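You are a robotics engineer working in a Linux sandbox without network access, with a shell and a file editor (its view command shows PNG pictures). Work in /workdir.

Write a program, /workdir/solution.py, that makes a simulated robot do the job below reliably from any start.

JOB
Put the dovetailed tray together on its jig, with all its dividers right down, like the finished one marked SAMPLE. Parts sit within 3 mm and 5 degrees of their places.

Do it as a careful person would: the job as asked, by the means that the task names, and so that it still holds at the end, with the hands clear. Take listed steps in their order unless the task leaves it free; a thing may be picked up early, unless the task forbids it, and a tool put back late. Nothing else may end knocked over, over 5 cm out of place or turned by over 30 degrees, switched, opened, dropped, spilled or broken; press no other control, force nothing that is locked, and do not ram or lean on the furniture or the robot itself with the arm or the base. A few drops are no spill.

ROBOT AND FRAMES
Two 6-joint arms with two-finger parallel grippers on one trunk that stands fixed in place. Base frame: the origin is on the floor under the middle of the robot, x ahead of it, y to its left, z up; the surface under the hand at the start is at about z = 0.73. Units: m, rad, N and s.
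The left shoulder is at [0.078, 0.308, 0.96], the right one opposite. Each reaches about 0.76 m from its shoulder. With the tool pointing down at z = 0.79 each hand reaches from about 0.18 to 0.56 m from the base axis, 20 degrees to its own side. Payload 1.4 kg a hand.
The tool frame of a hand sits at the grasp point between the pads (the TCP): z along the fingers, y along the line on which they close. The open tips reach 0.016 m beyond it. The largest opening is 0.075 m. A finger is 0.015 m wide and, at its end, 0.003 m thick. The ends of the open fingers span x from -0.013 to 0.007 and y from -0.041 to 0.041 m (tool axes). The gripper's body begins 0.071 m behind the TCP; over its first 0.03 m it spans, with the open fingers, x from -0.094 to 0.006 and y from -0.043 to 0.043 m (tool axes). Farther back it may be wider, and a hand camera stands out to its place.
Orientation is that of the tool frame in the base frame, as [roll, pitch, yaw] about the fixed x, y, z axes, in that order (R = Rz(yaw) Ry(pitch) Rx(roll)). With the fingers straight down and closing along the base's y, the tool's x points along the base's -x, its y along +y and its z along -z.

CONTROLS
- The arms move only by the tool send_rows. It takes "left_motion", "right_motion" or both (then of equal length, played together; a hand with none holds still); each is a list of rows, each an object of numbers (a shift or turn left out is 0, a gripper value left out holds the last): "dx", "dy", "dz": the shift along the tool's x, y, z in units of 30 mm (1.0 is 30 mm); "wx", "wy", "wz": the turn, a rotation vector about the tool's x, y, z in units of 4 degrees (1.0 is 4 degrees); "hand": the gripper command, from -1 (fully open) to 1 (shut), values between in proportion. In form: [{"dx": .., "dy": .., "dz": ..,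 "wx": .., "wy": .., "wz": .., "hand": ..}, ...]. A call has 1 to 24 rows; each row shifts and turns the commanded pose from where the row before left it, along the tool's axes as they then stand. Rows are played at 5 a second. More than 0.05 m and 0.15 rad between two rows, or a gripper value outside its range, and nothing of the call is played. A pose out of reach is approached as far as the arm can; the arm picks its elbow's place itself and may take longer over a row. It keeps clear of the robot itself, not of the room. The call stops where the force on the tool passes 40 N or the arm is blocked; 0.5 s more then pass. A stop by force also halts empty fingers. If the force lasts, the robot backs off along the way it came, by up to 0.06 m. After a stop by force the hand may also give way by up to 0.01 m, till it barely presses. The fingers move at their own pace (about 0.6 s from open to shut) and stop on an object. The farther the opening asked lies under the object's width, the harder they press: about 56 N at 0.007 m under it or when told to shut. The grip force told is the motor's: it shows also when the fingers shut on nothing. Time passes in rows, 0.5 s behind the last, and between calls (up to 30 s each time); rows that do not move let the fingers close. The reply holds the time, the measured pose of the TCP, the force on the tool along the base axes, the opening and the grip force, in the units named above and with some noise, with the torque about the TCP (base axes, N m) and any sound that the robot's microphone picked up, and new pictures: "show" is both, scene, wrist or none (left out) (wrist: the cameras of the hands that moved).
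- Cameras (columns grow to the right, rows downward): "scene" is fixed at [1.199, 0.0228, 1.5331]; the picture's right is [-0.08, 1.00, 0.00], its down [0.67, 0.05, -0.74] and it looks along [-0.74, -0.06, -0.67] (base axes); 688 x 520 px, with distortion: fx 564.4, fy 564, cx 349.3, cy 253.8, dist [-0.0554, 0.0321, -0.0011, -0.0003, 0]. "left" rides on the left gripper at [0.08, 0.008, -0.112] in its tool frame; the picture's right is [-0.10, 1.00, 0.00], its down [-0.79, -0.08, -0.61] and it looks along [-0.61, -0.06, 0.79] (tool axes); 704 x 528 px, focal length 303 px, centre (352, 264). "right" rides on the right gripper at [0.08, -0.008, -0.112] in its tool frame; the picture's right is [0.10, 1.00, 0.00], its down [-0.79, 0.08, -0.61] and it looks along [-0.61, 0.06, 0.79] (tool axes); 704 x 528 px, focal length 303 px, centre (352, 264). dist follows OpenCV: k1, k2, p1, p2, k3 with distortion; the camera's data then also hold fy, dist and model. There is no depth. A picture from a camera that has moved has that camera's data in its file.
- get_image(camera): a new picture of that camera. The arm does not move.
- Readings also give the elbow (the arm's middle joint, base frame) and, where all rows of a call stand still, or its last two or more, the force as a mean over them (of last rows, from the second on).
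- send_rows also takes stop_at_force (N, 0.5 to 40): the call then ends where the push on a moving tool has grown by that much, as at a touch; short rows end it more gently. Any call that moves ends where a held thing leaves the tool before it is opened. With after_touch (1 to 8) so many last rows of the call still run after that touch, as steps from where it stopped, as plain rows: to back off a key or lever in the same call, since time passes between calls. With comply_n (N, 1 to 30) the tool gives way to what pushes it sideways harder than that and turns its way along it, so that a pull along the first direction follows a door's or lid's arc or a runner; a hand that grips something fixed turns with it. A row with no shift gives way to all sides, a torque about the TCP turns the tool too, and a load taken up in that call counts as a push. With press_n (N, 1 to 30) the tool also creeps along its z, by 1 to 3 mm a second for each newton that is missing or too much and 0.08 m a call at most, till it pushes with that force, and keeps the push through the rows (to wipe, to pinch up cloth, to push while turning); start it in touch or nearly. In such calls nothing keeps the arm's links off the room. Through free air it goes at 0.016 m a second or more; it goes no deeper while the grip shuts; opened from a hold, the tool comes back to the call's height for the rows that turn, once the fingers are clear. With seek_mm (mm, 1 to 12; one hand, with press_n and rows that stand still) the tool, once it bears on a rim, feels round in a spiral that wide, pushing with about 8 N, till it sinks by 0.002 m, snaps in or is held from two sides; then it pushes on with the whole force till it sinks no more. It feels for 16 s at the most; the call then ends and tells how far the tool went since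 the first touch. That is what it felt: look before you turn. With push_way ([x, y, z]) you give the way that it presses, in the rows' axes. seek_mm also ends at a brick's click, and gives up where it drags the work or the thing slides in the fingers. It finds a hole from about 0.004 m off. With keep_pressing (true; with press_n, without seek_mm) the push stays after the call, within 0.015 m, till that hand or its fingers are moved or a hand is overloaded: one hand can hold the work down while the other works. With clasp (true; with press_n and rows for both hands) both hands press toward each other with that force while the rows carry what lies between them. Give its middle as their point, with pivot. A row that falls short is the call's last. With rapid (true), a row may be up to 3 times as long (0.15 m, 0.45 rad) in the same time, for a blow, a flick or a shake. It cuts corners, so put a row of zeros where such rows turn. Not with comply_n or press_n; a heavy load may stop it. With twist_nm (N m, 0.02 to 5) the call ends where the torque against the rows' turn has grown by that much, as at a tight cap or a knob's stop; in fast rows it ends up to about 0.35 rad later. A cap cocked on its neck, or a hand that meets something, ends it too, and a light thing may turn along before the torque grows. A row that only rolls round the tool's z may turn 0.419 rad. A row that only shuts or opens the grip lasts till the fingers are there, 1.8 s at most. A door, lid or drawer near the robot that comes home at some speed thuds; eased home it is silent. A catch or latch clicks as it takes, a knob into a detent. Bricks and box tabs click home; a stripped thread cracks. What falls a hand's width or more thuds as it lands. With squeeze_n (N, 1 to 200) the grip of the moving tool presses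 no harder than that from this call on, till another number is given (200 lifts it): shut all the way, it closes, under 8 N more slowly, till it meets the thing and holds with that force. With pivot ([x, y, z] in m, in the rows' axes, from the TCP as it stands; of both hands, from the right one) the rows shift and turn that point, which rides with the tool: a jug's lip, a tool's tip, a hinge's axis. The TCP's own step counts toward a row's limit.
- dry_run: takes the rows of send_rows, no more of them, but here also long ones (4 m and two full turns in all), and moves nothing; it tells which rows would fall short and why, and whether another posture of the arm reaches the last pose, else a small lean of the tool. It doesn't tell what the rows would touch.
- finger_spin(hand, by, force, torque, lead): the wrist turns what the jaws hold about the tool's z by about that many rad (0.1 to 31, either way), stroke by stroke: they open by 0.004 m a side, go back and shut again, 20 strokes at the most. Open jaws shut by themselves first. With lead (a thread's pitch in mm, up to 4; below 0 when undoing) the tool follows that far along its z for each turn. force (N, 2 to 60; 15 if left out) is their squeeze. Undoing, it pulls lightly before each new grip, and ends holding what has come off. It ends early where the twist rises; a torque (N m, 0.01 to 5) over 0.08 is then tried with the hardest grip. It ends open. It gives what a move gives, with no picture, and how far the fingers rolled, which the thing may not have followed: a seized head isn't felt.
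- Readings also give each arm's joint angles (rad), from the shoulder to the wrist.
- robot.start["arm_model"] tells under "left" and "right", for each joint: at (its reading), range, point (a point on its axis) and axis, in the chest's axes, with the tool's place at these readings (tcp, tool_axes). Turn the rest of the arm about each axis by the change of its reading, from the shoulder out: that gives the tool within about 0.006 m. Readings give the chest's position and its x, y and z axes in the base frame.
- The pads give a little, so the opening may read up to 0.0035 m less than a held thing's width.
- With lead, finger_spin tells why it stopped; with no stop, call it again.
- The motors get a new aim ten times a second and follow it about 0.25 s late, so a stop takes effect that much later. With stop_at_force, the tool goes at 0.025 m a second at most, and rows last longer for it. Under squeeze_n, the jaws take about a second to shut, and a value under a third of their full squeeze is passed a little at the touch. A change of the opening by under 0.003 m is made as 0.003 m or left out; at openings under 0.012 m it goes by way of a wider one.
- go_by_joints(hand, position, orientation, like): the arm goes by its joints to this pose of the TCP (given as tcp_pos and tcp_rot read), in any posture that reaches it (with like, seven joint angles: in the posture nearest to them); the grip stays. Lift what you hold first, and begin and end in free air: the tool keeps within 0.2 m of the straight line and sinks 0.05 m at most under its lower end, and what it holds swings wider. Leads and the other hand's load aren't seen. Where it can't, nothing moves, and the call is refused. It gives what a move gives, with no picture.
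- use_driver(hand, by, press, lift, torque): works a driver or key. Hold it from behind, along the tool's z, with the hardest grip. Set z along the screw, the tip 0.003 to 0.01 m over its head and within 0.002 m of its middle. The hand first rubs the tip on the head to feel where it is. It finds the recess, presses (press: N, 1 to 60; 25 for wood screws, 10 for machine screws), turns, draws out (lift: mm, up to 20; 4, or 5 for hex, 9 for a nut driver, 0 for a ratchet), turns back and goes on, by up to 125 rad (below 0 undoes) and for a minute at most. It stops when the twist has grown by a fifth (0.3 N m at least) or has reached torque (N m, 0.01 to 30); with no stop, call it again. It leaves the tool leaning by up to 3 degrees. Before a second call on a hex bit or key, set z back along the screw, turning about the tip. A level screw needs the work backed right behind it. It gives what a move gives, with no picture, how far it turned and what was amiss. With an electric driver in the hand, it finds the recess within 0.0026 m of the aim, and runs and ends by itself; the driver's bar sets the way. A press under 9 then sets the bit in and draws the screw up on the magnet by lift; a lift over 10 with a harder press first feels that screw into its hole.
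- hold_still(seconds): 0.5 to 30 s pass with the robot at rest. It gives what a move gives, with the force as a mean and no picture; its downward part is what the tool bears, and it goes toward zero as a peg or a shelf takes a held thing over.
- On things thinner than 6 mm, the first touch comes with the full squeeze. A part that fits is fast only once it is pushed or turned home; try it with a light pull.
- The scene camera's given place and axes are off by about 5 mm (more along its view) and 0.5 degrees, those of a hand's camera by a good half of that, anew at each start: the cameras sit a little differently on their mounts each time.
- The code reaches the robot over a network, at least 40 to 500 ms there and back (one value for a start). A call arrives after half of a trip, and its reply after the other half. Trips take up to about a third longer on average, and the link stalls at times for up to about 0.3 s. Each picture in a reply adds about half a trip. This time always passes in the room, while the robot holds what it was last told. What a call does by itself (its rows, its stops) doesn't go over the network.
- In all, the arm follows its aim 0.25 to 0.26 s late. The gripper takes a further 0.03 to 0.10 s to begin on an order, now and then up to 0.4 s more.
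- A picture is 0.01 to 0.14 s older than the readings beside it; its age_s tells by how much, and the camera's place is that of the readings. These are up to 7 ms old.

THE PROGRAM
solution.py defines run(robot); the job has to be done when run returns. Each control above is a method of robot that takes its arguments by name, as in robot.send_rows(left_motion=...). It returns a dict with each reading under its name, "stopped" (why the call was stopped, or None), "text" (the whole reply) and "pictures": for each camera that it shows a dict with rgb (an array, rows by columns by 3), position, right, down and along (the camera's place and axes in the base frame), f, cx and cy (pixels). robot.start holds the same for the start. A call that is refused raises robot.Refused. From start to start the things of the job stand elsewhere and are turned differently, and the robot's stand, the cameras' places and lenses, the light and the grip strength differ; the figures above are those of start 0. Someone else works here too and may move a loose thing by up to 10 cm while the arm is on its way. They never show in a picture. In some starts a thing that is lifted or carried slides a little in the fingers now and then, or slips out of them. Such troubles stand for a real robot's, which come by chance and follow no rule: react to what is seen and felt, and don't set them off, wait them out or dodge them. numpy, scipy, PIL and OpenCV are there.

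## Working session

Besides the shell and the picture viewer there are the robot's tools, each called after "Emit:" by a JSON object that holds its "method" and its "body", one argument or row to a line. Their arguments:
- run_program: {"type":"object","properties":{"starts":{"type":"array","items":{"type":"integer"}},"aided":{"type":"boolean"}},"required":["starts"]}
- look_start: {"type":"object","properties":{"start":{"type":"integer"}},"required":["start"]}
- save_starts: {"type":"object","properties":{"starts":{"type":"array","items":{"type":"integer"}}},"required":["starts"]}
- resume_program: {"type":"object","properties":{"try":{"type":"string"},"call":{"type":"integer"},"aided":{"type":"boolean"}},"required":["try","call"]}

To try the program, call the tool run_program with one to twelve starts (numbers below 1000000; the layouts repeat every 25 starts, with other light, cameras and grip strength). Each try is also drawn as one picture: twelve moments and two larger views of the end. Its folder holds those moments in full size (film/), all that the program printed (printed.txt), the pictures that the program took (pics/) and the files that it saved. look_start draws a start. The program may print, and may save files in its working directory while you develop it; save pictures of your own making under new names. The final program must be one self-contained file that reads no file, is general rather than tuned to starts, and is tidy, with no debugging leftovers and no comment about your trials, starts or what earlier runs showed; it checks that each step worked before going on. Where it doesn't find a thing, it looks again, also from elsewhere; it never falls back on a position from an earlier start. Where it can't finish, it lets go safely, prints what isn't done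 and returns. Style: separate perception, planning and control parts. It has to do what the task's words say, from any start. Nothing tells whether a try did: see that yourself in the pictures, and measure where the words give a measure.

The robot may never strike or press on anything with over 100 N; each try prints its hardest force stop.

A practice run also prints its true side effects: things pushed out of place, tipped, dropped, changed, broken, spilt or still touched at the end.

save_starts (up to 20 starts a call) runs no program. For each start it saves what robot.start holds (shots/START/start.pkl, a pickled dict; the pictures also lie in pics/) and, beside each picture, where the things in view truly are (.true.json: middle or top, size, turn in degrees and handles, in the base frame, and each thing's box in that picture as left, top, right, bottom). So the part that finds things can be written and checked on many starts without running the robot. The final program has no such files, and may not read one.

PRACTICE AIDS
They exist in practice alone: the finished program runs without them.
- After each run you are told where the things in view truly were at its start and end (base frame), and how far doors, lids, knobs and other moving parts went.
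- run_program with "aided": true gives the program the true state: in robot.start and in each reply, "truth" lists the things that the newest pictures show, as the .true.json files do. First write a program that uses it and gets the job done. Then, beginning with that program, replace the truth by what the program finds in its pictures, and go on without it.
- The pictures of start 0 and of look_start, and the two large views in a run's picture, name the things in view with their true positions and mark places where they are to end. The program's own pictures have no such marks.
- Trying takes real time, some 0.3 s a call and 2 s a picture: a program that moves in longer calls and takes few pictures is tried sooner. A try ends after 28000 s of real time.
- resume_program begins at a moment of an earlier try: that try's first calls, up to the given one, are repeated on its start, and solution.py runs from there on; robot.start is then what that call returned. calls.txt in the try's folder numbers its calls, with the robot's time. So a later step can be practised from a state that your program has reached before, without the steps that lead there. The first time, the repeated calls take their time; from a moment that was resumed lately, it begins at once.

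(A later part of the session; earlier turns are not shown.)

```bash
cd /workdir && cat src/d_kinematics.py src/e_world.py
```

```text
from c_vision import *


# ============================================================================
# Kinematics
# ============================================================================

JOINTS = [0, 1, 3, 4, 5, 6]
SWING, SHOULDER, ELBOW, PITCH, ROLL, TWIST = range(6)
LEAST_BEND = 0.15  # of the elbow


def read_tool(reply, hand):
    return pose(reply[hand + "_tcp_pos"], Rotation.from_euler("xyz", reply[hand + "_tcp_rot"]).as_matrix())


def angle_about(axis, a, b):
    """Angle that turns vector a toward vector b about an axis."""
    across = axis[0] * (a[1] * b[2] - a[2] * b[1]) + axis[1] * (a[2] * b[0] - a[0] * b[2]) \
        + axis[2] * (a[0] * b[1] - a[1] * b[0])
    return math.atan2(across, a @ b - (a @ axis) * (b @ axis))


class Kinematics:
    """An arm with a vertical swing, three parallel pitch joints, and a roll and a twist that cross."""

    def __init__(self, start, hand):
        model = start["arm_model"][hand]
        chest = pose(start["chest position"], Rotation.from_matrix(np.array(start["chest axes"]).T).as_matrix())
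        self.rest = np.array(model["at"])[JOINTS]
        self.limits = np.array(model["range"])[JOINTS]
        self.points = apply(chest, np.array(model["point"])[JOINTS])
        self.axes = np.array([unit(chest[:3, :3] @ model["axis"][j]) for j in JOINTS])
        self.tool = chest @ pose(model["tcp"], Rotation.from_matrix(np.array(model["tool_axes"]).T).as_matrix())
        self.wrist = self.points[TWIST] + self.axes[TWIST] * (self.axes[TWIST] @ (self.points[ROLL] - self.points[TWIST]))
        self.wrist_in_tool = apply(inverse(self.tool), self.wrist)
        self.upper, self.fore = np.diff(self.points[SHOULDER:PITCH + 1], axis=0)
        self.straight = self.rest[ELBOW] - angle_about(self.axes[ELBOW], self.upper, self.fore)

    def chain(self, q):
        """Pose of the tool, and point and direction of every joint's axis."""
        rotation, position, points, axes = np.eye(3), np.zeros(3), [], []
        for axis, point, angle in zip(self.axes, self.points, q - self.rest):
            points.append(rotation @ point + position)
            axes.append(rotation @ axis)
            rotation = rotation @ turn(axis * angle)
            position = points[-1] - rotation @ point
        return pose(position, rotation) @ self.tool, np.array(points), np.array(axes)

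    def forward(self, q):
        return self.chain(q)[0]

    def jacobian(self, q, point=None):
        tool, points, axes = self.chain(q)
        return np.vstack([np.cross(axes, (tool[:3, 3] if point is None else point) - points).T, axes.T])

    def inverse(self, tool):
        """Joint angles, elbow up, for a pose of the tool; where it is too far, the arm stretches toward it."""
        swing, pitch, roll, twist = self.axes[[SWING, PITCH, ROLL, TWIST]]
        base = self.points[SWING]
        wrist = apply(tool, self.wrist_in_tool) - base
        q = np.zeros(6)
        q[SWING] = angle_about(swing, self.wrist - base, wrist)
        back = turn(-swing * q[SWING])
        rotation = back @ tool[:3, :3] @ self.tool[:3, :3].T
        pointing = rotation @ twist
        level = np.cross(pitch, roll) * np.sign(np.cross(pitch, roll) @ twist)
        q[ROLL] = angle_about(roll, twist, level * math.sqrt(max(0, 1 - (pointing @ pitch) ** 2)) + pitch * (pointing @ pitch))
        rolled = turn(roll * q[ROLL])
        total = angle_about(pitch, rolled @ twist, pointing)
        pitched = turn(pitch * total)
        q[TWIST] = angle_about(twist, roll, (pitched @ rolled).T @ rotation @ roll)
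        reach = back @ wrist + base - pitched @ (self.wrist - self.points[PITCH]) - self.points[SHOULDER]
        a, b = np.linalg.norm(self.upper), np.linalg.norm(self.fore)
        bend = (reach @ reach - a * a - b * b) / (2 * a * b)
        q[ELBOW] = self.straight + math.acos(np.clip(bend, -1, math.cos(LEAST_BEND))) - self.rest[ELBOW]
        q[SHOULDER] = angle_about(pitch, self.upper + turn(pitch * q[ELBOW]) @ self.fore, reach)
        q[PITCH] = total - q[SHOULDER] - q[ELBOW]
        return wrapped(q + self.rest)

    def margin(self, q):
        """Angle left to the nearest joint limit or to the straight elbow."""
        return min((q - self.limits[:, 0]).min(), (self.limits[:, 1] - q).min(),
                   (q[ELBOW] - self.straight - LEAST_BEND) / 2)

    def read(self, reply, hand):
        """Joint angles of a reply, refined by its finer reading of the tool's position."""
        q = np.array(reply[hand + "_joint angles"])[JOINTS]
        model, read = self.forward(q), read_tool(reply, hand)
        weight = np.r_[[1 / 0.00008] * 3, [1 / 0.0004] * 3]
        error = np.r_[read[:3, 3] - model[:3, 3], rotvec(read[:3, :3] @ model[:3, :3].T)]
        system = np.vstack([self.jacobian(q) * weight[:, None], np.eye(6) / 0.0004])
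        return q + np.linalg.lstsq(system, np.r_[error * weight, np.zeros(6)], rcond=None)[0]


class Calibration:
    """Learns from the hand camera where the tool truly is for given joint readings."""

    PRIOR = np.r_[[0.025] * 6, 0.0, 0.04, 0.06, 0.1, 0.1, 0.0, spread(8, 0.4), spread(2, 0.4)]
    RIPPLE, NOISE = spread(2, 0.3), spread(1.2, 0.2)

    def __init__(self, kinematics):
        self.kinematics, self.samples = kinematics, []
        self.weights = self.last_miss = None

    def _features(self, q):
        """Effects on the tool of offsets of the joints, their sag, and offsets of the base and of the tool."""
        tool, points, axes = self.kinematics.chain(q)
        levers = np.cross(axes, tool[:3, 3] - points)
        joints = np.vstack([levers.T, axes.T])
        base, hand = np.eye(6), np.kron(np.eye(2), tool[:3, :3])
        base[:3, 3:] = np.cross(np.eye(3), tool[:3, 3] - points[SHOULDER]).T
        return np.hstack([joints, joints * levers[:, 2], base, hand]) * self.PRIOR

    def _covariance(self, q, features):
        closeness = np.exp(-((self.qs - q) ** 2).sum(1) / (2 * 0.4 ** 2))
        return features @ self.features.T + np.kron(closeness, np.diag(self.RIPPLE ** 2))

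    def _error(self, q):
        if self.weights is None:
            return np.zeros(6)
        recent = math.exp(-((self.qs[-1] - q) ** 2).sum() / (2 * 0.3 ** 2))
        return self._covariance(q, self._features(q)) @ self.weights + recent * self.last_miss

    def add(self, q, true_tool):
        read = self.kinematics.forward(q)
        error = np.r_[true_tool[:3, 3] - read[:3, 3], rotvec(true_tool[:3, :3] @ read[:3, :3].T)]
        self.samples = [s for s in self.samples if np.abs(s[0] - q).max() > 0.06][-50:] + [(q, self._features(q), error)]
        self.qs = np.array([s[0] for s in self.samples])
        self.features = np.vstack([s[1] for s in self.samples])
        matrix = np.vstack([self._covariance(*s[:2]) for s in self.samples]) + np.diag(np.tile(self.NOISE ** 2, len(self.qs)))
        self.weights = np.linalg.solve(matrix, np.concatenate([s[2] for s in self.samples]))
        self.last_miss = self.weights[-6:] * self.NOISE ** 2

    def forward(self, q):
        read, error = self.kinematics.forward(q), self._error(q)
        return pose(read[:3, 3] + error[:3], turn(error[3:]) @ read[:3, :3])

    def inverse(self, tool):
        """Joint readings that put the true tool at a pose."""
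        q = self.kinematics.inverse(tool)
        for _ in range(4):
            error = self._error(q)
            q = self.kinematics.inverse(pose(tool[:3, 3] - error[:3], turn(-error[3:]) @ tool[:3, :3]))
        return q
from d_kinematics import *


# ============================================================================
# Perception: what is where
# ============================================================================

TABLE_HEIGHT = 0.73
GOOD, FAIR = 0.7, 0.5  # shares of the predicted edges that a picture bears out

# How closely a part keeps to where it is expected ...
IN_RACK = spread((2, 0.5, 0.2), (2, 0.3, 0.5))
IN_SEAT = spread((0.3, 0.3, 0.1), (0.5, 0.1, 0.15))
IN_HAND = spread((0.6, 0.4, 0.6), (0.6, 0.4, 0.3))
STANDING = spread((4, 4, 0.3), (1, 0.2, 3))
UNSURE = spread((5, 5, 5), (5, 3, 4))
# ... and how far off it is looked for when it isn't there.
SLID = spread((15, 0.4, 15), (0.5, 15, 0.3))
STRAYED = spread((10, 10, 20), (15, 8, 6))


class Part(Frame):
    """A loose part, expected at `rest` within `play`."""

    def __init__(self, kind, local, parent):
        super().__init__(local, parent, kind.shape)
        self.kind, self.seat = kind, None
        self.rest, self.play = local, IN_RACK

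    def expect(self, parent, play, rest=None):
        self.attach(parent)
        self.rest, self.play = self.local if rest is None else rest, play


class Hand:
    """The camera of a hand, and the tool and its solids as that camera sees them."""

    def __init__(self, start, name):
        self.camera = Frame(camera_pose(start["pictures"][name]))
        self.tool = Frame(inverse(self.camera.local) @ read_tool(start, name), self.camera)
        self.nominal = self.tool.local
        self.fingers = [Frame(np.eye(4), self.tool, shape) for shape in FINGER_SHAPES]
        carriages = [Frame(np.eye(4), finger, shape) for finger, shape in zip(self.fingers, CARRIAGE_SHAPES)]
        self.solids = self.fingers + carriages + [Frame(np.eye(4), self.tool, PALM_SHAPE)]
        self.held = None
        self.sightings = 0

    def move(self, tool, opening):
        self.camera.local = tool @ inverse(self.tool.local)
        for finger, sign in zip(self.fingers, (1, -1)):
            finger.local = shift(y=sign * opening / 2)


def between_pads(local):
    """The pose nearest to a held part's that lies flat between the pads."""
    along = unit(local[:3, 0] * (1, 0, 1))
    through = np.array([0.0, math.copysign(1, local[1, 1]), 0.0])
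    return pose(local[:3, 3] * (1, 0, 1), np.column_stack([along, through, np.cross(along, through)]))


class World:
    """The jig, its parts and the two hands, kept up to date from pictures."""

    def __init__(self, start):
        self.jig = Frame(shift(0.5, 0, TABLE_HEIGHT + BOARD_HEIGHT))
        self.bottom = Frame(np.eye(4), self.jig, BOTTOM_SHAPE)
        self.fixtures = [Frame(np.eye(4), self.jig, shape) for shape in JIG_SHAPES] + [self.bottom]
        self.parts = [Part(kind, slot, self.jig) for kind, slot in SLOTS]
        self.hands = {name: Hand(start, name) for name in HANDS}
        self.scene_camera = Frame(camera_pose(start["pictures"]["scene"]))

    def resting(self):
        return self.fixtures + [part for part in self.parts if part.rides_on(self.jig)]

    def bodies(self):
        return self.fixtures + self.parts + [solid for hand in self.hands.values() for solid in hand.solids]

    def seated(self, name):
        return next((part for part in self.parts if part.seat and part.seat.name == name), None)

    def seat_pose(self, seat):
        """Where a seat is, given how the parts that form it stand."""
        if not seat.hosts:
            return self.bottom.world @ seat.spot
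        mouths = []
        for name, sign in zip(seat.hosts, (-1, 1)):
            host = self.seated(name)
            mouth = apply(seat.spot, (sign * seat.kind.length / 2, 0, seat.kind.sink))
            mouths.append(apply(host.local @ inverse(host.seat.spot), mouth))
        middle, along = (mouths[0] + mouths[1]) / 2, mouths[1] - mouths[0]
        return self.bottom.world @ shift(middle[0], middle[1], FLOOR) @ spin(z=math.atan2(along[1], along[0]))

    def find_jig(self, picture, camera, camera_spread):
        """Searches a picture for the jig; True if it is found."""
        view, guess, given = View(picture, camera), self.jig.local, camera.local
        things = self.resting()
        best = (FAIR, guess, given)
        for move in search(view, view.outline(things), guess, spread((150, 200, 15), (0, 0, 20)), tries=30000, keep=4):
            camera.local, self.jig.local = given, move @ guess
            level = shift(*self.jig.local[:2, 3], guess[2, 3]) @ spin(z=heading(self.jig.local))
            beliefs = {self.jig: (level, spread((50, 50, 1), (0.05, 0.05, 10))), camera: (given, camera_spread)}
            support = fit([view], things, beliefs, (8, 6, 4, 3, 2, 2)).support(*things)
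            if support > best[0]:
                best = (support, self.jig.local, camera.local)
        _, self.jig.local, camera.local = best
        return best[0] > FAIR

    def learn_mount(self, name, picture):
        """Finds from the fingers' outline how the camera sits on its hand."""
        hand = self.hands[name]
        view = View(picture, hand.camera)
        beliefs = {hand.tool: (hand.nominal, spread(3, 0.3))}
        evidence = fit([view], self.bodies(), beliefs, (14, 12, 10, 8, 6, 4, 3, 2, 2), only=hand.fingers)
        dev.seen(name, [view], evidence, "mount")  #DEV
        return evidence.support(*hand.fingers) > GOOD

    def _locate_hand(self, view, hand):
        """Fits a hand's camera to the jig and what rests on it; False if the picture doesn't show them."""
        bodies, resting, expected = self.bodies(), self.resting(), hand.camera.local

        def fit_from(guess, reaches):
            hand.camera.local = guess
            evidence = fit([view], bodies, {hand.camera: (expected, spread(10, 3))}, reaches, resting)
            return evidence.support(*resting) * evidence.amount(*resting) ** 0.2, evidence, hand.camera.local

        fits = [fit_from(expected, (8, 5, 3))]
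        if fits[0][1].support(*resting) < GOOD or hand.sightings < 2:
            hand.camera.local = expected
            wrist = hand.tool.world @ shift(-0.04, 0, -0.2)
            span = spread(12, 8) if hand.sightings < 2 else spread(8, 3)
            fits += [fit_from(inverse(move) @ expected, (7, 5, 3, 2))
                     for move in search(view, view.outline(bodies, resting), wrist, span, tries=8000, keep=3)]
        _, evidence, found = max(fits, key=lambda candidate: candidate[0])
        seen = evidence.support(*resting) > FAIR - 0.1 and evidence.amount(*resting) > 25
        hand.camera.local = found if seen else expected
        hand.sightings += seen
        if not seen: dev.seen("", [view], evidence, "lost")  #DEV
        return seen

    def _review(self, views, part, pivot, span, lead):
        """Keeps a part where it is expected, unless the pictures show it elsewhere by a clear lead."""
        bodies, last = self.bodies(), part.local
        held = not part.rides_on(self.jig)

        def fit_from(guess, belief, reaches):
            part.local = guess
            evidence = fit(views, bodies, {part: belief}, reaches, [part])
            return evidence.merit(part), evidence.support(part), part.local

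        merit, support, kept = fit_from(last if held else part.rest, (part.rest, part.play), (4, 3, 2))
        guesses = [last]
        if support < GOOD:
            part.local, to_parent = last, inverse(part.parent.world)
            guesses += [to_parent @ move @ part.world
                        for view in views for move in search(view, view.outline(bodies, [part]), pivot, span, keep=2)]
        best = max((fit_from(guess, (between_pads(guess) if held else guess, np.minimum(span, UNSURE)), (5, 3, 2))
                    for guess in guesses), key=lambda candidate: candidate[0])
        dev.say(f"    review {merit:.1f}/{support:.2f} other {best[0]:.1f}/{best[1]:.2f} {dev.vec(offset(kept, best[2]))}")  #DEV
        part.local = kept
        if best[0] > merit + lead * (abs(merit) + 30) and best[1] > FAIR - 0.1:
            dev.say("  !! moved", dev.vec(offset(part.rest, best[2])))  #DEV
            part.local = best[2]
            part.expect(part.parent, *((IN_HAND, between_pads(part.local)) if held else (UNSURE,)))

    def track(self, name, picture, overview=None, doubted=None):
        """Updates a hand's true pose and the parts in view; None if the picture doesn't show the jig.

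        An overview from the scene camera adds a second sight of the held part, or of a doubted one.
        """
        hand = self.hands[name]
        views, expected = [View(picture, hand.camera)], hand.camera.local
        if not self._locate_hand(views[0], hand):
            return None
        part = doubted or hand.held
        if overview:
            views.append(View(overview, self.scene_camera, 3.0, [part]))
        if doubted:
            self._review(views, part, part.world, STRAYED, 0.05)
        elif overview:
            self._review(views, part, hand.tool.world, SLID, 0.15)
        beliefs = {part: (part.rest, part.play) for part in self.parts if part.rides_on(self.jig) or part is hand.held}
        beliefs[self.bottom] = (np.eye(4), spread((0.5, 0.5, 0.05), (0.03, 0.03, 0.2)))
        beliefs[hand.camera] = (expected, spread(10, 3))
        evidence = fit(views, self.bodies(), beliefs, (3, 2, 2))
        dev.seen(name, views, evidence, "")  #DEV
        return evidence
```

```bash
cd /workdir && cat src/f_plan.py src/g_arm.py
```

```text
from e_world import *


# ============================================================================
# Planning: grasps, set-downs and routes
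# ============================================================================

TRAVEL_HEIGHT = 82 * MM  # over the board, for the lowest point of a hand or its load
JAW_ROOM = 20 * MM       # how much wider than a part the fingers open round it
RELEASE_ROOM = 14 * MM   # and to let it go

Grasp = namedtuple("Grasp", "tool cost")           # the tool's pose in the part's frame
Stop = namedtuple("Stop", "pose lean short cost")  # a place for a part, its lean there, and how far above it is let go
Leg = namedtuple("Leg", "hand grasp start stop cost")


def grasps(kind):
    """Pinches on the two faces, along the top edge and tilted within the part's plane."""
    found = []
    for along in (0, -36, -44, 41, -76, -86):
        if abs(along) * MM > kind.length / 2 - 15 * MM:
            continue
        for facing, tilt, depth in itertools.product((0, math.pi), range(-14, 43, 7), (13, 9)):
            tool = spin(z=facing) @ shift(along * MM, 0, kind.height - depth * MM) @ spin(y=math.pi - tilt * DEG)
            overhang = (along * MM) ** 2 * kind.length * kind.thickness * 1e5
            cost = overhang + ((tilt - 14) / 30) ** 2 + (0.3 if depth < 13 else 0) + (0.5 if along > 0 else 0)
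            cost += 1.5 if tilt > 35 else 0
            found.append(Grasp(tool @ shift(x=3 * MM), cost))
    return found


def arrival(stop):
    """The pose in which a part is let go at a stop."""
    return stop.pose @ shift(z=stop.short - SIDE.sink) @ spin(x=stop.lean) @ shift(z=SIDE.sink)


def set_downs(kind):
    """Places where a part stands safely while it is gripped anew, each with a cost."""
    places = []
    if kind is SIDE:  # across a near corner of the bottom, with the tenons hanging free
        for sign, degrees, flip in itertools.product((-1, 1), (35, 45, 55, 65), (0, 180)):
            c, s = math.cos(degrees * DEG), math.sin(degrees * DEG)
            places.append((spot(55 * c - 4 * s - 89, sign * (131 - 55 * s + 4 * c), 12, sign * degrees + flip), 0.0))
    if kind is END:  # on the bottom, or on the table before the jig
        for degrees in (60, 90, 120, -60, -90, -120):
            places += [(spot(-10, 0, 12, degrees), 0.0), (spot(-165, 0, -20, degrees), 0.5)]
    return places


def gripper_solids(tool, opening):
    solids = [(shape, tool @ shift(y=sign * opening / 2)) for shape, sign in zip(FINGER_SHAPES, (1, -1))]
    return solids + [(PALM_SHAPE, tool), (CAMERA_SHAPE, tool)]


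def clearance(solids, obstacles, enough=8 * MM):
    """Least gap between solids, given as (shape, pose), and frames."""
    gap = enough
    for obstacle in obstacles:
        back = inverse(obstacle.world)
        for shape, place in solids:
            relative = back @ place
            gap = obstacle.shape.gap(apply(relative, shape.probes), gap)
            if gap > 0:
                gap = shape.gap(apply(inverse(relative), obstacle.shape.probes), gap)
            if gap <= 0:
                return gap
    return gap


def lowest(solids):
    return min(apply(place, box(*np.column_stack([shape.low, shape.high]).ravel()))[:, 2].min()
               if shape.material != METAL else apply(place, shape.probes)[:, 2].min() for shape, place in solids)


class Planner:
    """Chooses which part goes to a seat, and by which hands and grasps."""

    def __init__(self, world, calibrations):
        self.world, self.calibrations = world, calibrations

    def strain(self, hand, tool, exact=False):
        """Cost of working at a pose and above it: it grows toward the end of the arm's reach."""
        calibration = self.calibrations[hand]
        kinematics, least = calibration.kinematics, 1.0
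        for lift in (0.0, 0.06):
            least = min(least, kinematics.margin((calibration if exact else kinematics).inverse(shift(z=lift) @ tool)))
            if least < (0.06 if exact else 0.02):
                return math.inf
        return 40 * max(0.0, 0.28 - least) ** 2 / max(0.5, min(1.0, least / 0.15))

    def _crowding(self, part, tool):
        others = [body for body in self.world.resting() if body is not part]
        gap = clearance(gripper_solids(tool, part.kind.thickness + JAW_ROOM), others)
        return math.inf if gap < 2 * MM else max(0.0, 5 - gap / MM) / 4

    def best_leg(self, part, start, stops, hands=HANDS, tries=12):
        """The cheapest way to carry a part from a pose to one of some stops in one grip, or None."""
        rough = []
        for hand, grasp in itertools.product(hands, grasps(part.kind)):
            cost = grasp.cost + self.strain(hand, start @ grasp.tool)
            if cost < math.inf:
                for stop in stops:
                    rough.append(Leg(hand, grasp, start, stop, cost + stop.cost + self.strain(hand, arrival(stop) @ grasp.tool)))
        best, checked = None, 0
        for leg in sorted(rough, key=lambda leg: leg.cost):
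            if leg.cost == math.inf or checked >= tries or (best and leg.cost > best.cost + 0.5):
                break
            cost = leg.grasp.cost + leg.stop.cost
            for tool in (start @ leg.grasp.tool, arrival(leg.stop) @ leg.grasp.tool):
                cost += self.strain(leg.hand, tool, exact=True)
                if cost < math.inf:
                    cost += self._crowding(part, tool)
            if cost < math.inf:
                checked += 1
                if not best or cost < best.cost:
                    best = leg._replace(cost=cost)
        return best

    def stops_at(self, seat):
        place = self.world.seat_pose(seat)
        if seat.kind is SIDE:
            toward_robot = -math.copysign(1, place[:2, 1] @ -place[:2, 3])
            return [Stop(place, toward_robot * degrees * DEG, short * MM, (degrees / 6) ** 2)
                    for degrees, short in ((0, 0), (3, 0), (6, 0), (9, 2), (12, 3.5), (15, 4.5))]
        return [Stop(place @ spin(z=flip), 0.0, short * MM, short / 20)
                for flip in ((0, math.pi) if seat.kind.reversible else (0,)) for short in (0, 8, 16)]

    def route(self, seat, parts):
        """The part for a seat and the legs that take it there, or None."""
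        stops, routes = self.stops_at(seat), []
        for part in parts:
            leg = self.best_leg(part, part.world, stops)
            if leg:
                routes.append((leg.cost, part, [leg]))
        if min((route[0] for route in routes), default=math.inf) > 4:
            for local, cost in set_downs(seat.kind):
                place = self.world.bottom.world @ local
                others = [body for body in self.world.resting() if body is not self.world.bottom and body not in parts]
                if clearance([(seat.kind.shape, place)], others) < 3.5 * MM:
                    continue
                second = self.best_leg(parts[0], place, stops, tries=4)
                for part in parts if second else ():
                    first = self.best_leg(part, part.world, [Stop(place, 0.0, 0.0, cost)], tries=4)
                    if first:
                        routes.append((3 + first.cost + second.cost, part, [first, second]))
        return min(routes, key=lambda route: route[0])[1:] if routes else None
from f_plan import *


# ============================================================================
# Control: moving a soft arm whose joints stick
# ============================================================================

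STIFFNESS = np.array([60.0, 52.0, 50.0, 4.5, 5.5, 5.5])         # N m per rad
FRICTION = np.array([8.0, 25.0, 13.0, 14.0, 13.0, 11.0]) * 1e-3  # how far a joint's aim has to lead it (rad)
DRIFT = np.array([0.7, 1.0, 1.0, 1.2, 1.0, 1.0]) * 1e-3          # how far the middle of that band wanders (rad)
SCATTER = np.array([1.8, 4.5, 6.0, 4.0, 2.5, 2.5]) * 1e-3        # how far a joint tends to miss (rad)
BACKLASH = np.array([3.0, 0.8, 0.3, 1.5, 1.4, 0.7]) * 1e-3       # how far a motor turns before its joint does (rad)
OPEN = 0.075


class Interrupted(Exception):
    """A move ended before its last row."""


class Friction:
    """Learns the middle and the half width of the band within which each joint stays put."""

    def __init__(self):
        self.band = np.column_stack([np.zeros(6), FRICTION])
        self.variance = np.array([np.diag([6 * d, 0.3 * f]) ** 2 for d, f in zip(DRIFT, FRICTION)])

    def lead(self, way):
        return self.band[:, 0] + way * self.band[:, 1]

    def learn(self, way, lag, travel):
        for joint, usual in enumerate(FRICTION):
            self.variance[joint] += np.diag([(1 + 3 * min(travel, 1)) * DRIFT[joint], 0.04 * usual]) ** 2
            if way[joint]:
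                sense, variance = np.array([1, way[joint]]), self.variance[joint]
                doubt = sense @ variance @ sense + SCATTER[joint] ** 2
                surprise = np.clip(lag[joint] - sense @ self.band[joint], -2.5 * doubt ** 0.5, 2.5 * doubt ** 0.5)
                self.band[joint] += variance @ sense / doubt * surprise
                self.band[joint, 1] = np.clip(self.band[joint, 1], 0.4 * usual, 2 * usual)
                self.variance[joint] -= np.outer(variance @ sense, sense @ variance) / doubt


class Arm:
    """Drives one arm joint by joint, making up for its friction and its softness.

    A push is a list of (force in the base frame, point in the tool's frame) that the tool is to exert.
    """

    def __init__(self, robot, name):
        self.robot, self.name = robot, name
        self.kinematics = Kinematics(robot.start, name)
        self.calibration = Calibration(self.kinematics)
        self.friction = Friction()
        self.burden = []
        self.urge = np.zeros(6)
        self.q = self.aim = self.kinematics.read(robot.start, name)
        self._take(robot.start)

    def _take(self, reply):
        self.reply = reply
        self.motors = self.kinematics.read(reply, self.name)
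        self.q = np.clip(self.q, self.motors - BACKLASH, self.motors + BACKLASH)
        self.opening = reply[self.name + "_grip_width"]

    @property
    def tool(self):
        return self.calibration.forward(self.q)

    def _strain(self, q, push=()):
        """How far the aims have to lie beyond the joints to bear the load and to exert a push."""
        tool, points, axes = self.kinematics.chain(q)
        torque = sum(np.cross(axes, apply(tool, point) - points) @ force for force, point in [*self.burden, *push])
        return torque / STIFFNESS - np.eye(6)[SHOULDER] * 0.03 * (self._stretch(q) - 0.25)

    def _stretch(self, q):
        points = self.kinematics.chain(q)[1]
        return np.linalg.norm((points[PITCH] - points[SHOULDER])[:2])

    def _drag(self, q):
        """Each joint's friction as a share of its usual one; the shoulder's grows as the arm stretches."""
        return 1 + np.eye(6)[SHOULDER] * 1.75 * (self._stretch(q) - 0.4)

    def _learn(self, way, travel):
        self.friction.learn(way * self._drag(self.q), self.aim - self.q - self._strain(self.q), travel)

    def aim_for(self, q, way=0, push=()):
        return q + self.friction.lead(way * self._drag(q)) + self._strain(q, push)

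    def jump(self, q):
        """Goes through free air by an absolute command, so that the rows start from a known aim again."""
        target = self.kinematics.forward(q)
        self._take(self.robot.go_by_joints(hand=self.name, position=target[:3, 3].tolist(),
                                           orientation=Rotation.from_matrix(target[:3, :3]).as_euler("xyz").tolist()))
        self.aim = q

    def play(self, aims, opening=None):
        """Sends joint aims as rows."""
        rows, last = [], self.kinematics.forward(self.aim)
        for aim in aims:
            aim = np.clip(aim, *self.kinematics.limits.T)
            aim[ELBOW] = max(aim[ELBOW], self.kinematics.straight + 0.1)
            step = offset(last, self.kinematics.forward(aim))
            count = int(max(np.linalg.norm(step[:3]) / 0.045, np.linalg.norm(step[3:]) / 0.135)) + 1
            for q in np.linspace(self.aim, aim, count + 1)[1:]:
                target = self.kinematics.forward(q)
                step, last = offset(last, target) / spread(30, 4), target
                rows.append(dict(zip(("dx", "dy", "dz", "wx", "wy", "wz"), step.tolist())))
                if opening is not None:
                    rows[-1]["hand"] = float(np.clip(1 - 2 * opening / OPEN, -1, 1))
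            self.aim = aim
        for first in range(0, len(rows), 24):
            self._take(self.robot.send_rows(**{self.name + "_motion": rows[first:first + 24]}))
            dev.log("play", self.name, self.aim.copy(), self.q.copy(), {k: v for k, v in self.reply.items() if k != "pictures"})  #DEV
            if self.reply["stopped"]:
                dev.say("STOPPED", first, len(rows), self.reply["stopped"])  #DEV
                self.aim = self.motors
                raise Interrupted(self.reply["stopped"])

    def picture(self):
        reply = self.robot.get_image(camera=self.name)
        if self.name + "_joint angles" in reply:
            self._take(reply)
        dev.truth(reply)  #DEV
        return reply["pictures"][self.name]

    def grip(self, opening):
        """Lets the joints come to rest, then moves the fingers."""
        self.play([self.aim_for(self.q)] * 2)
        self.play([self.aim] * 4, opening)

    def follow(self, path, opening=None, free=True, push=()):
        """Moves along a list of joint angles, one row each. A move that may touch something teaches nothing."""
        start, aims = self.q, []
        way, anchor = np.zeros(6), self.q.copy()
        for i, q in enumerate(path):
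            ahead = path[min(i + 1, len(path) - 1)]
            moving = np.abs(ahead - anchor) > 0.6 * SCATTER
            way = np.where(moving, np.sign(ahead - anchor), way)
            anchor = np.where(moving, q, anchor)
            aims.append(self.aim_for(q, way, push))
        self.play(aims + aims[-1:], opening)
        self.urge = np.zeros(6)
        if free:
            moved = np.abs(self.q - start)
            self._learn(way * (moved > 2 * SCATTER), moved.max())
        dev.say(f"  follow {self.name} n={len(path)} miss {dev.mr(self.q - path[-1])} F {self.reply[self.name + '_wrist_force']} mid {dev.mr(self.friction.band[:, 0])} half {dev.mr(self.friction.band[:, 1])}")  #DEV

    def step(self, change, free=True, push=(), rows=1):
        """Moves some joints by small angles and lets the others rest; a joint that has stuck is urged on harder."""
        way, before = np.sign(change), self.q
        self.urge *= self.urge * way > 0
        aim = self.aim_for(self.q + change, 0.9 * way, push) + self.urge
        self.play([*np.linspace(self.aim, aim, rows + 1)[1:], aim])
        stuck = (self.q - before) * way < np.minimum(0.3 * np.abs(change), 0.001)
        self.urge = np.where(stuck, self.urge + way * SCATTER, 0 if free else self.urge)
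        if free:
            self._learn(way, 0.0)
        dev.say(f"    step {dev.vec(change, [1000] * 6)} got {dev.vec(self.q - before, [1000] * 6)} urge {dev.mr(self.urge)} mid {dev.mr(self.friction.band[:, 0])} half {dev.mr(self.friction.band[:, 1])}")  #DEV

    def bear(self, pushes):
        """Exerts a series of pushes, one row each, from where the joints stand."""
        idle = self._strain(self.q)
        self.play([self.aim_for(self.q, np.clip((self._strain(self.q, push) - idle) / (0.5 * FRICTION), -1, 1), push)
                   for push in pushes])

    def line_to(self, goal, pace=8 * MM):
        """Joint angles along the straight line to given ones."""
        a, b = self.kinematics.forward(self.q), self.kinematics.forward(goal)
        gap = offset(a, b)
        count = int(max(np.linalg.norm(gap[:3]), 0.2 * np.linalg.norm(gap[3:])) / pace) + 1
        return [self.kinematics.inverse(blend(a, b, (i + 1) / count)) for i in range(count - 1)] + [goal]

    def arc_to(self, goal, solids, height):
        """Joint angles that ease to given ones, raised at the shoulder where the tool's solids would pass too low."""
        span = np.abs(goal - self.q) * (16, 16, 12, 12, 12, 11)
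        shares = np.linspace(0, 1, int(span.max()) + 3)[1:-1]
        path = []
        for share in (1 - np.cos(shares * math.pi)) / 4 + shares / 2:
            q = self.q + share * (goal - self.q)
            tool = self.calibration.forward(q)
            lacking = height - lowest([(shape, tool @ place) for shape, place in solids])
            q[SHOULDER] += max(0.0, lacking) / self.kinematics.jacobian(q)[2, SHOULDER]
            path.append(q)
        return path + [goal]

    def correction(self, error_of, joints=range(6)):
        """Joint changes that best undo an error, a function of the tool's pose that is given in tolerances.

        Each joint that moves adds its scatter, so the fewest and steadiest joints are used.
        """
        tool = self.tool
        error = error_of(tool)
        effect = np.array([error_of(pose(tool[:3, 3] + c[:3], turn(c[3:]) @ tool[:3, :3])) - error
                           for c in self.kinematics.jacobian(self.q).T * 1e-3]).T / 1e-3
        leverage = (effect ** 2).sum(0)
        noise, doubt = leverage * SCATTER ** 2, leverage * 0.2 ** 2 + 1 / 0.05 ** 2
        best = (math.inf, np.zeros(6))
        for size in range(1, len(joints) + 1):
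            for used in map(list, itertools.combinations(joints, size)):
                part = effect[:, used]
                change = np.linalg.solve(part.T @ part + np.diag(doubt[used]), -part.T @ error)
                cost = ((error + part @ change) ** 2).sum() + 0.3 * noise[used].sum() + doubt[used] @ change ** 2
                if cost < best[0]:
                    best = (cost, np.zeros(6))
                    best[1][used] = change
        return best[1]
```

```bash
cd /workdir && cat src/h_skills.py
```

```text
from g_arm import *


# ============================================================================
# Control: moving a hand by sight
# ============================================================================

class Failed(Exception):
    """A step didn't work."""


class Pilot:
    """Moves one hand about the jig, and keeps it and the world up to date from pictures."""

    def __init__(self, robot, world, name):
        self.robot, self.world, self.name = robot, world, name
        self.arm, self.hand = Arm(robot, name), world.hands[name]
        self.side = 1 if name == "left" else -1
        self.home = self.arm.kinematics.inverse(shift(0.3, 0.42 * self.side, 0.9) @ spin(y=math.pi))
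        self.parked = False
        self.partner = None

    def update(self):
        for pilot in (self, self.partner):
            pilot.hand.move(pilot.arm.tool, pilot.arm.opening)

    def overview(self):
        reply = self.robot.get_image(camera="scene")
        dev.truth(reply)  #DEV
        return reply["pictures"]["scene"]

    def look(self, twice=False, doubted=None):
        """Learns from the hand's camera where the hand and the parts are; `twice` adds the scene camera."""
        for _ in range(3):
            before = self.arm.tool
            overview = self.overview() if twice or doubted else None
            picture = self.arm.picture()
            crept = np.linalg.norm(offset(before, self.arm.tool)[:3])
            if crept > 0.5 * MM: dev.say(f"    crept {crept * 1000:.1f}")  #DEV
            if crept < (1.5 if overview and self.hand.held else 3) * MM:
                break
        self.update()
        before = self.arm.tool  #DEV
        dev.snapshot(self.world, self.name, picture, overview, doubted)  #DEV
        evidence = self.world.track(self.name, picture, overview, doubted)
        if evidence:
            self.arm.calibration.add(self.arm.q, self.hand.tool.world)
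            dev.looked(self, evidence, doubted or self.hand.held, offset(before, self.hand.tool.world), globals())  #DEV
        return evidence

    def solids(self):
        """The solids of the hand and of what it holds, in the tool's frame."""
        held = self.hand.held
        return gripper_solids(np.eye(4), self.arm.opening) + ([(held.shape, held.local)] if held else [])

    def raised(self, tool):
        """The pose straight above one at which the hand and its load clear everything on the jig."""
        low = lowest([(shape, tool @ place) for shape, place in self.solids()])
        return shift(z=max(0.0, self.world.jig.world[2, 3] + TRAVEL_HEIGHT - low)) @ tool

    def joints_for(self, tool):
        q = self.arm.calibration.inverse(tool)
        if self.arm.kinematics.margin(q) < -0.05:
            raise Failed("a pose is out of reach")
        return q

    def slide(self, tool, pace=8 * MM, free=True, push=()):
        self.arm.follow(self.arm.line_to(self.joints_for(tool), pace), free=free, push=push)

    def rise(self, free=True):
        self.slide(self.raised(self.arm.tool), free=free)

    def swing(self, goal, opening=None):
        self.parked = False
        self.arm.follow(self.arm.arc_to(goal, self.solids(), self.world.jig.world[2, 3] + TRAVEL_HEIGHT), opening)

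    def travel(self, tool, opening=None):
        self.partner.park()
        self.swing(self.joints_for(tool), opening)

    def park(self):
        if not self.parked:
            self.swing(self.home)
            self.parked = True

    def steer(self, error_of, rounds=4):
        """Steps the joints until an error, a function of the tool's pose given in tolerances, is within one."""
        for _ in range(rounds):
            error = error_of(self.arm.tool)
            dev.say(f"    err {dev.vec(error, [1] * 9)}")  #DEV
            if np.abs(error).max() < 0.8:
                return
            self.arm.step(self.arm.correction(error_of))

    def align(self, error_of, looks=3):
        """Looks and steers by turns; returns the largest error that is left, in tolerances."""
        for _ in range(looks):
            if self.look() and np.abs(error_of(self.arm.tool)).max() < 1:
                break
            self.steer(error_of)
        dev.say(f"    aligned {dev.vec(error_of(self.arm.tool), [1] * 9)}")  #DEV
        return np.abs(error_of(self.arm.tool)).max()

    def holding(self):
        """Whether the jaws stand as wide as the held part is thick."""
        return self.hand.held is not None and -3.5 * MM < self.arm.opening - self.hand.held.kind.thickness < 2 * MM

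    def pick(self, part, grasp):
        """Grips a part and lifts it clear."""
        def error_at(lift, tolerance):
            def error_of(tool):
                upright = pose(part.world[:3, 3]) @ spin(z=heading(part.world)) if part.world[2, 2] > 0.99 else part.world
                return offset(shift(z=lift) @ upright @ grasp.tool, tool) / tolerance
            return error_of

        above = self.raised(part.world @ grasp.tool)
        lift = above[2, 3] - (part.world @ grasp.tool)[2, 3]
        self.travel(above, part.kind.thickness + JAW_ROOM)
        if self.align(error_at(lift, spread((12, 6, 12), (3, 4, 3)))) > 2:
            raise Failed("the hand doesn't get over the part")
        self.slide(part.world @ grasp.tool)
        if self.align(error_at(0.0, spread((2.5, 2, 2.5), (1.5, 2, 1.2)))) > 3:
            raise Failed("the fingers don't get round the part")
        lying = part.local, part.parent
        part.attach(self.hand.tool)
        self.arm.grip(0.0)
        dev.say(f"  gripped {self.arm.opening * 1000:.1f} {self.arm.reply[self.name + '_finger_force']}")  #DEV
        self.hand.held = part
        if not self.holding():
            self.hand.held = None
            part.local, part.parent = lying
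            raise Failed("the fingers missed the part")
        part.local = between_pads(part.local)
        part.expect(self.hand.tool, IN_HAND)
        self.arm.burden = [(np.array([0, 0, part.kind.weight]), apply(part.local, (0, 0, part.kind.height / 2)))]
        self.rise(free=False)
        self.look(twice=True)

    def release(self):
        part, self.arm.burden = self.hand.held, []
        self.update()
        part.expect(self.world.bottom, UNSURE)
        self.hand.held = None
        self.arm.grip(part.kind.thickness + RELEASE_ROOM)


class Landing:
    """Lowers a held part onto a stop, or by `sink` into it, dragging it over the rim where it misses."""

    HOVER = 6 * MM
    ENDS = np.array([-1, 1])

    def __init__(self, pilot, stop, sink):
        self.pilot, self.arm, self.part = pilot, pilot.arm, pilot.hand.held
        self.stop, self.sink, self.reach = stop, sink, self.part.kind.reach
        self.bias = 0.0  # how far along itself the part is aimed off the middle

    def tool_at(self, height):
        return shift(z=height) @ arrival(self.stop()._replace(short=0.0)) @ inverse(self.part.local)

    def misfit(self, tool):
        """How far the foot is off: along itself, across at either end, in height at either end, and in lean."""
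        stop, foot = self.stop(), shift(z=self.part.shape.low[2])
        x, y, z, lean, pitch, yaw = offset(stop.pose @ foot, tool @ self.part.local @ foot @ spin(x=-stop.lean))
        return x, y + yaw * self.reach * self.ENDS, z - self.sink - pitch * self.reach * self.ENDS, lean

    def _foot(self, where):
        """The point of the foot at a place between its ends (-1 to 1), in the tool's frame."""
        return apply(self.part.local, (where * self.reach, 0, 0))

    def _force(self, along, across, down, where):
        return self.stop().pose[:3, :3] @ (along, across, -down), self._foot(where)

    def _motion(self, where):
        """How a point of the foot moves with each joint, in the stop's axes."""
        return self.stop().pose[:3, :3].T @ self.arm.kinematics.jacobian(self.arm.q, apply(self.arm.tool, self._foot(where)))[:3]

    def _down(self, distance):
        """Lowers the part by the shoulder alone, which moves it more steadily than all joints together do."""
        return -np.eye(6)[SHOULDER] * distance / self._motion(0)[2, SHOULDER]

    def _error_in_air(self, tool):
        along, across, heights, lean = self.misfit(tool)
        drift = self._motion(0) @ self._down(heights.mean())
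        return np.r_[(along + drift[0] - self.bias) / 1.2, (across + drift[1]) / 0.8, (heights[0] - heights[1]) / 4,
                     (heights.mean() - self.HOVER) / 5, lean / DEG * MM / 2] / MM / (1 if self.sink else 2.5)

    def _error_on_rim(self, tool):
        along, across, heights, lean = self.misfit(tool)
        return np.r_[(along - self.bias) / 0.5, across / 0.3, (heights[0] - heights[1]) / 6, lean / DEG * MM / 2] / MM

    def _look(self, twice=False):
        self.pilot.look(twice)
        along, across, heights, lean = self.misfit(self.arm.tool)
        dev.say(f"  land: lat {dev.vec([along, *across], [1000] * 3)} h {dev.vec(heights, [1000] * 2)} roll {lean / DEG:.1f} b {self.bias * 1000:.1f}")  #DEV
        return along, across, heights

    def _drag(self, along, across, bearing, stuck):
        """Draws the foot over the rim toward the mouth, the harder the longer it has stuck."""
        change = self.arm.correction(self._error_on_rim, (SWING, PITCH, ROLL, TWIST))
        rise = (self._motion(bearing) @ change)[2]
        wedged = stuck % 2 and rise < -0.4 * MM
        force = 0.04 if wedged else 0.04 + 0.15 * stuck
        push = [self._force(np.clip((self.bias - along) / MM, -1, 1) * force, np.clip(-2 * miss / MM, -1, 1) * force, 0, end)
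                for miss, end in zip(across, self.ENDS)]
        dev.say(f"    drag {stuck} bearing {bearing} wedged {bool(wedged)}")  #DEV
        self.arm.step(change + self._down(rise if wedged else 4 * MM), False, push, rows=4)

    def _work_in(self, bearing, tries):
        """Presses where the foot bears, and rocks it from side to side."""
        rock, press = 0.3 + 0.25 * tries, 1.8 + 0.4 * tries
        dev.say(f"    work in {bearing} {tries}")  #DEV
        self.arm.bear([[self._force(0, rock * sway, press * min(1.0, (row + 1) / 3), bearing)]
                       for row, sway in enumerate((0, 0.5, 1, 0.5, -0.5, -1, -0.5, 0, 0))])

    def _touch_down(self, twice):
        """Steers the part over the mouth and lowers it; returns how it has come to rest."""
        steers = drops = 0
        while True:
            along, across, heights = self._look(twice and not steers + drops)
            if heights.min() < (0.8 + 0.4 * drops) * MM or steers + drops > 10:
                return along, across, heights
            if np.abs(self._error_in_air(self.arm.tool)[:4]).max() > 1 + 0.25 * steers:
                steers += 1
                self.pilot.steer(self._error_in_air)
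            else:
                drop = self._down(heights.max() + (4 + 4 * drops) * MM)
                drops += 1
                self.arm.follow([self.arm.q + drop * share for share in (0.25, 0.5, 0.75, 1)], free=False)

    def _enter(self, along, across, heights):
        """Gets both ends into the mouth; False if the part has gone astray or doesn't go in."""
        enough = min(3 * MM, 0.6 * (self.sink - self.stop().short))
        before, stuck, tries, pressed = np.full(3, math.inf), 0, 0, False
        for _ in range(14):
            if max(abs(along), np.abs(across).max()) > (3 if heights.min() < -3.5 * MM else 5) * MM:
                return False
            if heights.max() < -enough:
                return True
            if tries > 3:
                return False
            stuck = stuck + 1 if np.abs(np.r_[along, across] - before).max() < 0.4 * MM else max(0, stuck - 1)
            before, sunk = np.r_[along, across], heights < -1.8 * MM
            on_rim = (heights > -2.2 * MM) & (heights < 0.8 * MM)
            bearing = self.ENDS[on_rim].mean() if on_rim.any() else 0.0
            in_line = ((np.abs(across) < 0.8 * MM) | sunk).all()
            if in_line and sunk.sum() == 1 and on_rim[~sunk].all() and np.ptp(heights) > 1.2 * MM:
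                lower = self.ENDS[sunk][0]  # the end on the rim lies too far out
                self.bias = lower * np.clip(lower * along + 0.8 * MM, 0, 1.4 * MM)
            elif in_line and pressed and not sunk.any():
                self.bias = 0.6 * MM * (-1) ** tries
            ready = sunk.all() or in_line and not pressed and (abs(along - self.bias) < 0.9 * MM or stuck > 1)
            if ready:
                self._work_in(bearing, tries)
                tries += 1
            else:
                self._drag(along, across, bearing, stuck)
            pressed = ready
            along, across, heights = self._look()
        return False

    def _push_home(self):
        """Sinks the part as far as its stop asks; False if it turns out not to be in its seat."""
        short = self.stop().short
        for force in (0.0 if short else 1.0, 2.5, 5.0):
            if self.misfit(self.arm.tool)[2].max() + self.sink < (short + 3 * MM if short else 1.5 * MM):
                break
            self.pilot.slide(self.tool_at(short - 1 * MM), 5 * MM, False, [self._force(0, 0, force, 0)])
            along, across, _ = self._look()
            if max(abs(along), np.abs(across).max()) > 3 * MM:
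                return False
        return True

    def run(self):
        self.pilot.travel(self.pilot.raised(self.tool_at(self.sink)))
        self.pilot.look(twice=True)
        for attempt in range(10):
            if attempt:
                self.pilot.slide(shift(z=self.HOVER - self.misfit(self.arm.tool)[2].min()) @ self.arm.tool, 5 * MM, False)
                self.bias /= 2
            self.pilot.slide(self.tool_at(self.sink + self.HOVER + 2 * MM))
            along, across, heights = self._touch_down(twice=attempt > 0)
            if heights.min() < 2.5 * MM and (not self.sink or self._enter(along, across, heights) and self._push_home()):
                return
            dev.say("  !! landing again")  #DEV
        raise Failed("it doesn't go in")


# ============================================================================
# The job
# ============================================================================

class Assembler:
    def __init__(self, robot):
        self.robot = robot
        self.world = World(robot.start)
        self.pilots = {name: Pilot(robot, self.world, name) for name in HANDS}
        for pilot, partner in itertools.permutations(self.pilots.values()):
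            pilot.partner = partner
        self.planner = Planner(self.world, {name: pilot.arm.calibration for name, pilot in self.pilots.items()})

    def prepare(self):
        """Finds the jig, and learns how each hand and its camera truly stand."""
        for pilot in self.pilots.values():
            pilot.arm.jump(pilot.home)
            pilot.parked = True
        if not any(self.world.find_jig(pilot.overview(), self.world.scene_camera, spread(5, 0.5)) for _ in range(3)):
            raise Failed("the jig isn't to be seen")
        dev.say("jig", self.world.jig.local[:3, 3], heading(self.world.jig.local))  #DEV
        for pilot in self.pilots.values():
            pilot.swing(pilot.arm.kinematics.inverse(shift(0.27, 0.3 * pilot.side, 0.84) @ spin(y=math.pi + 10 * DEG)), 0.04)
            picture = pilot.arm.picture()
            pilot.update()
            self.world.learn_mount(pilot.name, picture)
            dev.say("mount", pilot.name, dev.vec(offset(pilot.hand.nominal, pilot.hand.tool.local)))  #DEV
            for y, yaw, tilt in ((0.2, -20, 20), (0.1, 30, 10)):
                place = self.world.jig.world @ shift(-0.08, pilot.side * y, 0.13)
                pilot.travel(pose(place[:3, 3]) @ spin(z=pilot.side * yaw * DEG) @ spin(y=math.pi - tilt * DEG))
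                pilot.look()
            pilot.park()

    def stand_up(self, pilot, part, stop):
        """Tips a side that was put in at a lean upright, with the finger that it leans on."""
        way = math.copysign(1, stop.lean)
        finger = -math.copysign(1, way * pilot.arm.tool[:3, 1] @ stop.pose[:3, 1])
        tip = np.array([0, finger * pilot.arm.opening / 2, 12 * MM])
        begin = pilot.arm.tool
        goal = apply(inverse(stop.pose) @ begin, tip)
        for beyond in (0.5, 3, 6):
            goal[1] = way * (beyond * MM - part.kind.thickness / 2)
            pilot.steer(lambda tool: np.r_[(apply(inverse(stop.pose) @ tool, tip) - goal) / (4 * MM, 1.2 * MM, 4 * MM),
                                           offset(begin, tool)[3:] / (8 * DEG, 4 * DEG, 2 * DEG)], 3)
            self.check(pilot, part, stop.pose, IN_SEAT)
            if offset(stop.pose, part.world)[3] * way < 4 * DEG:
                break

    def check(self, pilot, part, place, play):
        """Looks whether a part stands at a place."""
        part.expect(self.world.bottom, play, inverse(self.world.bottom.world) @ place)
        rest, top = part.rest, shift(z=0.7 * part.kind.height)
        evidence = pilot.look(doubted=part)
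        error = offset(rest @ top, part.local @ top)
        dev.say(f"  check {dev.vec(error)} {evidence.support(part) if evidence else 0:.2f}")  #DEV
        return bool(evidence) and evidence.support(part) > FAIR - 0.1 and np.abs(error / spread((2, 2.5, 2), (3.5, 1, 1))).max() < 1

    def carry(self, part, leg, seat):
        """Takes a part to its seat or, without one, to the leg's set-down."""
        pilot = self.pilots[leg.hand]
        dev.say(f"== {seat.name if seat else 'set down'} {leg.hand} cost {leg.cost:.1f} grasp {dev.vec(offset(np.eye(4), leg.grasp.tool))} lean {leg.stop.lean / DEG:.0f} short {leg.stop.short}")  #DEV
        pilot.pick(part, leg.grasp)
        if not seat:
            Landing(pilot, lambda: leg.stop, 0.0).run()
            pilot.release()
            pilot.rise()
            self.check(pilot, part, pose(np.r_[part.world[:2, 3], leg.stop.pose[2, 3]]) @ spin(z=heading(part.world)), STANDING)
            return
        flip = spin(z=0 if (inverse(leg.stop.pose) @ self.world.seat_pose(seat))[0, 0] > 0 else math.pi)
        landing = Landing(pilot, lambda: leg.stop._replace(pose=self.world.seat_pose(seat) @ flip), seat.kind.sink)
        landing.run()
        pilot.release()
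        if abs(leg.stop.lean) > 7 * DEG or abs(leg.stop.lean) > 4 * DEG and not self.check(pilot, part, landing.stop().pose, IN_SEAT):
            self.stand_up(pilot, part, landing.stop())
        pilot.rise()
        if not self.check(pilot, part, self.world.bottom.world @ seat.spot @ flip, IN_SEAT):
            raise Failed("it isn't seated")
        part.expect(self.world.bottom, IN_SEAT, seat.spot)
        part.local, part.seat = part.local @ flip, seat

    def recover(self):
        """Frees both hands after a step has failed."""
        for pilot in self.pilots.values():
            if pilot.hand.held:
                raise Failed("a part is still in the hand")
            if not pilot.parked:
                pilot.arm.grip(max(pilot.arm.opening, 0.02))
                pilot.rise(free=False)

    def fill(self, seat):
        for _ in range(4):
            parts = [part for part in self.world.parts if part.kind is seat.kind and not part.seat]
            route = self.planner.route(seat, [part for part in parts if part.parent is not self.world.jig] or parts)
            if not route:
                raise Failed("no hand reaches")
            part, legs = route
            try:
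                for leg in legs:
                    self.carry(part, leg, seat if leg is legs[-1] else None)
                return
            except (Failed, Interrupted) as trouble:
                print(f"{seat.name}: {trouble}")
                dev.say("  !! trouble", trouble)  #DEV
                self.recover()
        raise Failed("too many attempts")


def run(robot):
    dev.start(robot)  #DEV
    job = Assembler(robot)
    try:
        if dev.restore(job, globals()): job.prepare = lambda: None  #DEV
        job.prepare()
        for seat in SEATS:
            if job.world.seated(seat.name): continue  #DEV
            dev.save(job, globals(), SEATS.index(seat))  #DEV
            job.fill(seat)
        for pilot in job.pilots.values():
            pilot.park()
    except (Failed, Interrupted, robot.Refused) as trouble:
        print(f"Gave up: {trouble}")
        dev.say("  !! gave up", trouble)  #DEV
    except Exception: dev.crash()  #DEV
    missing = [seat.name for seat in SEATS if not job.world.seated(seat.name)]
    print("Not done: " + ", ".join(missing) if missing else "The tray is assembled.")
    dev.end()  #DEV
```

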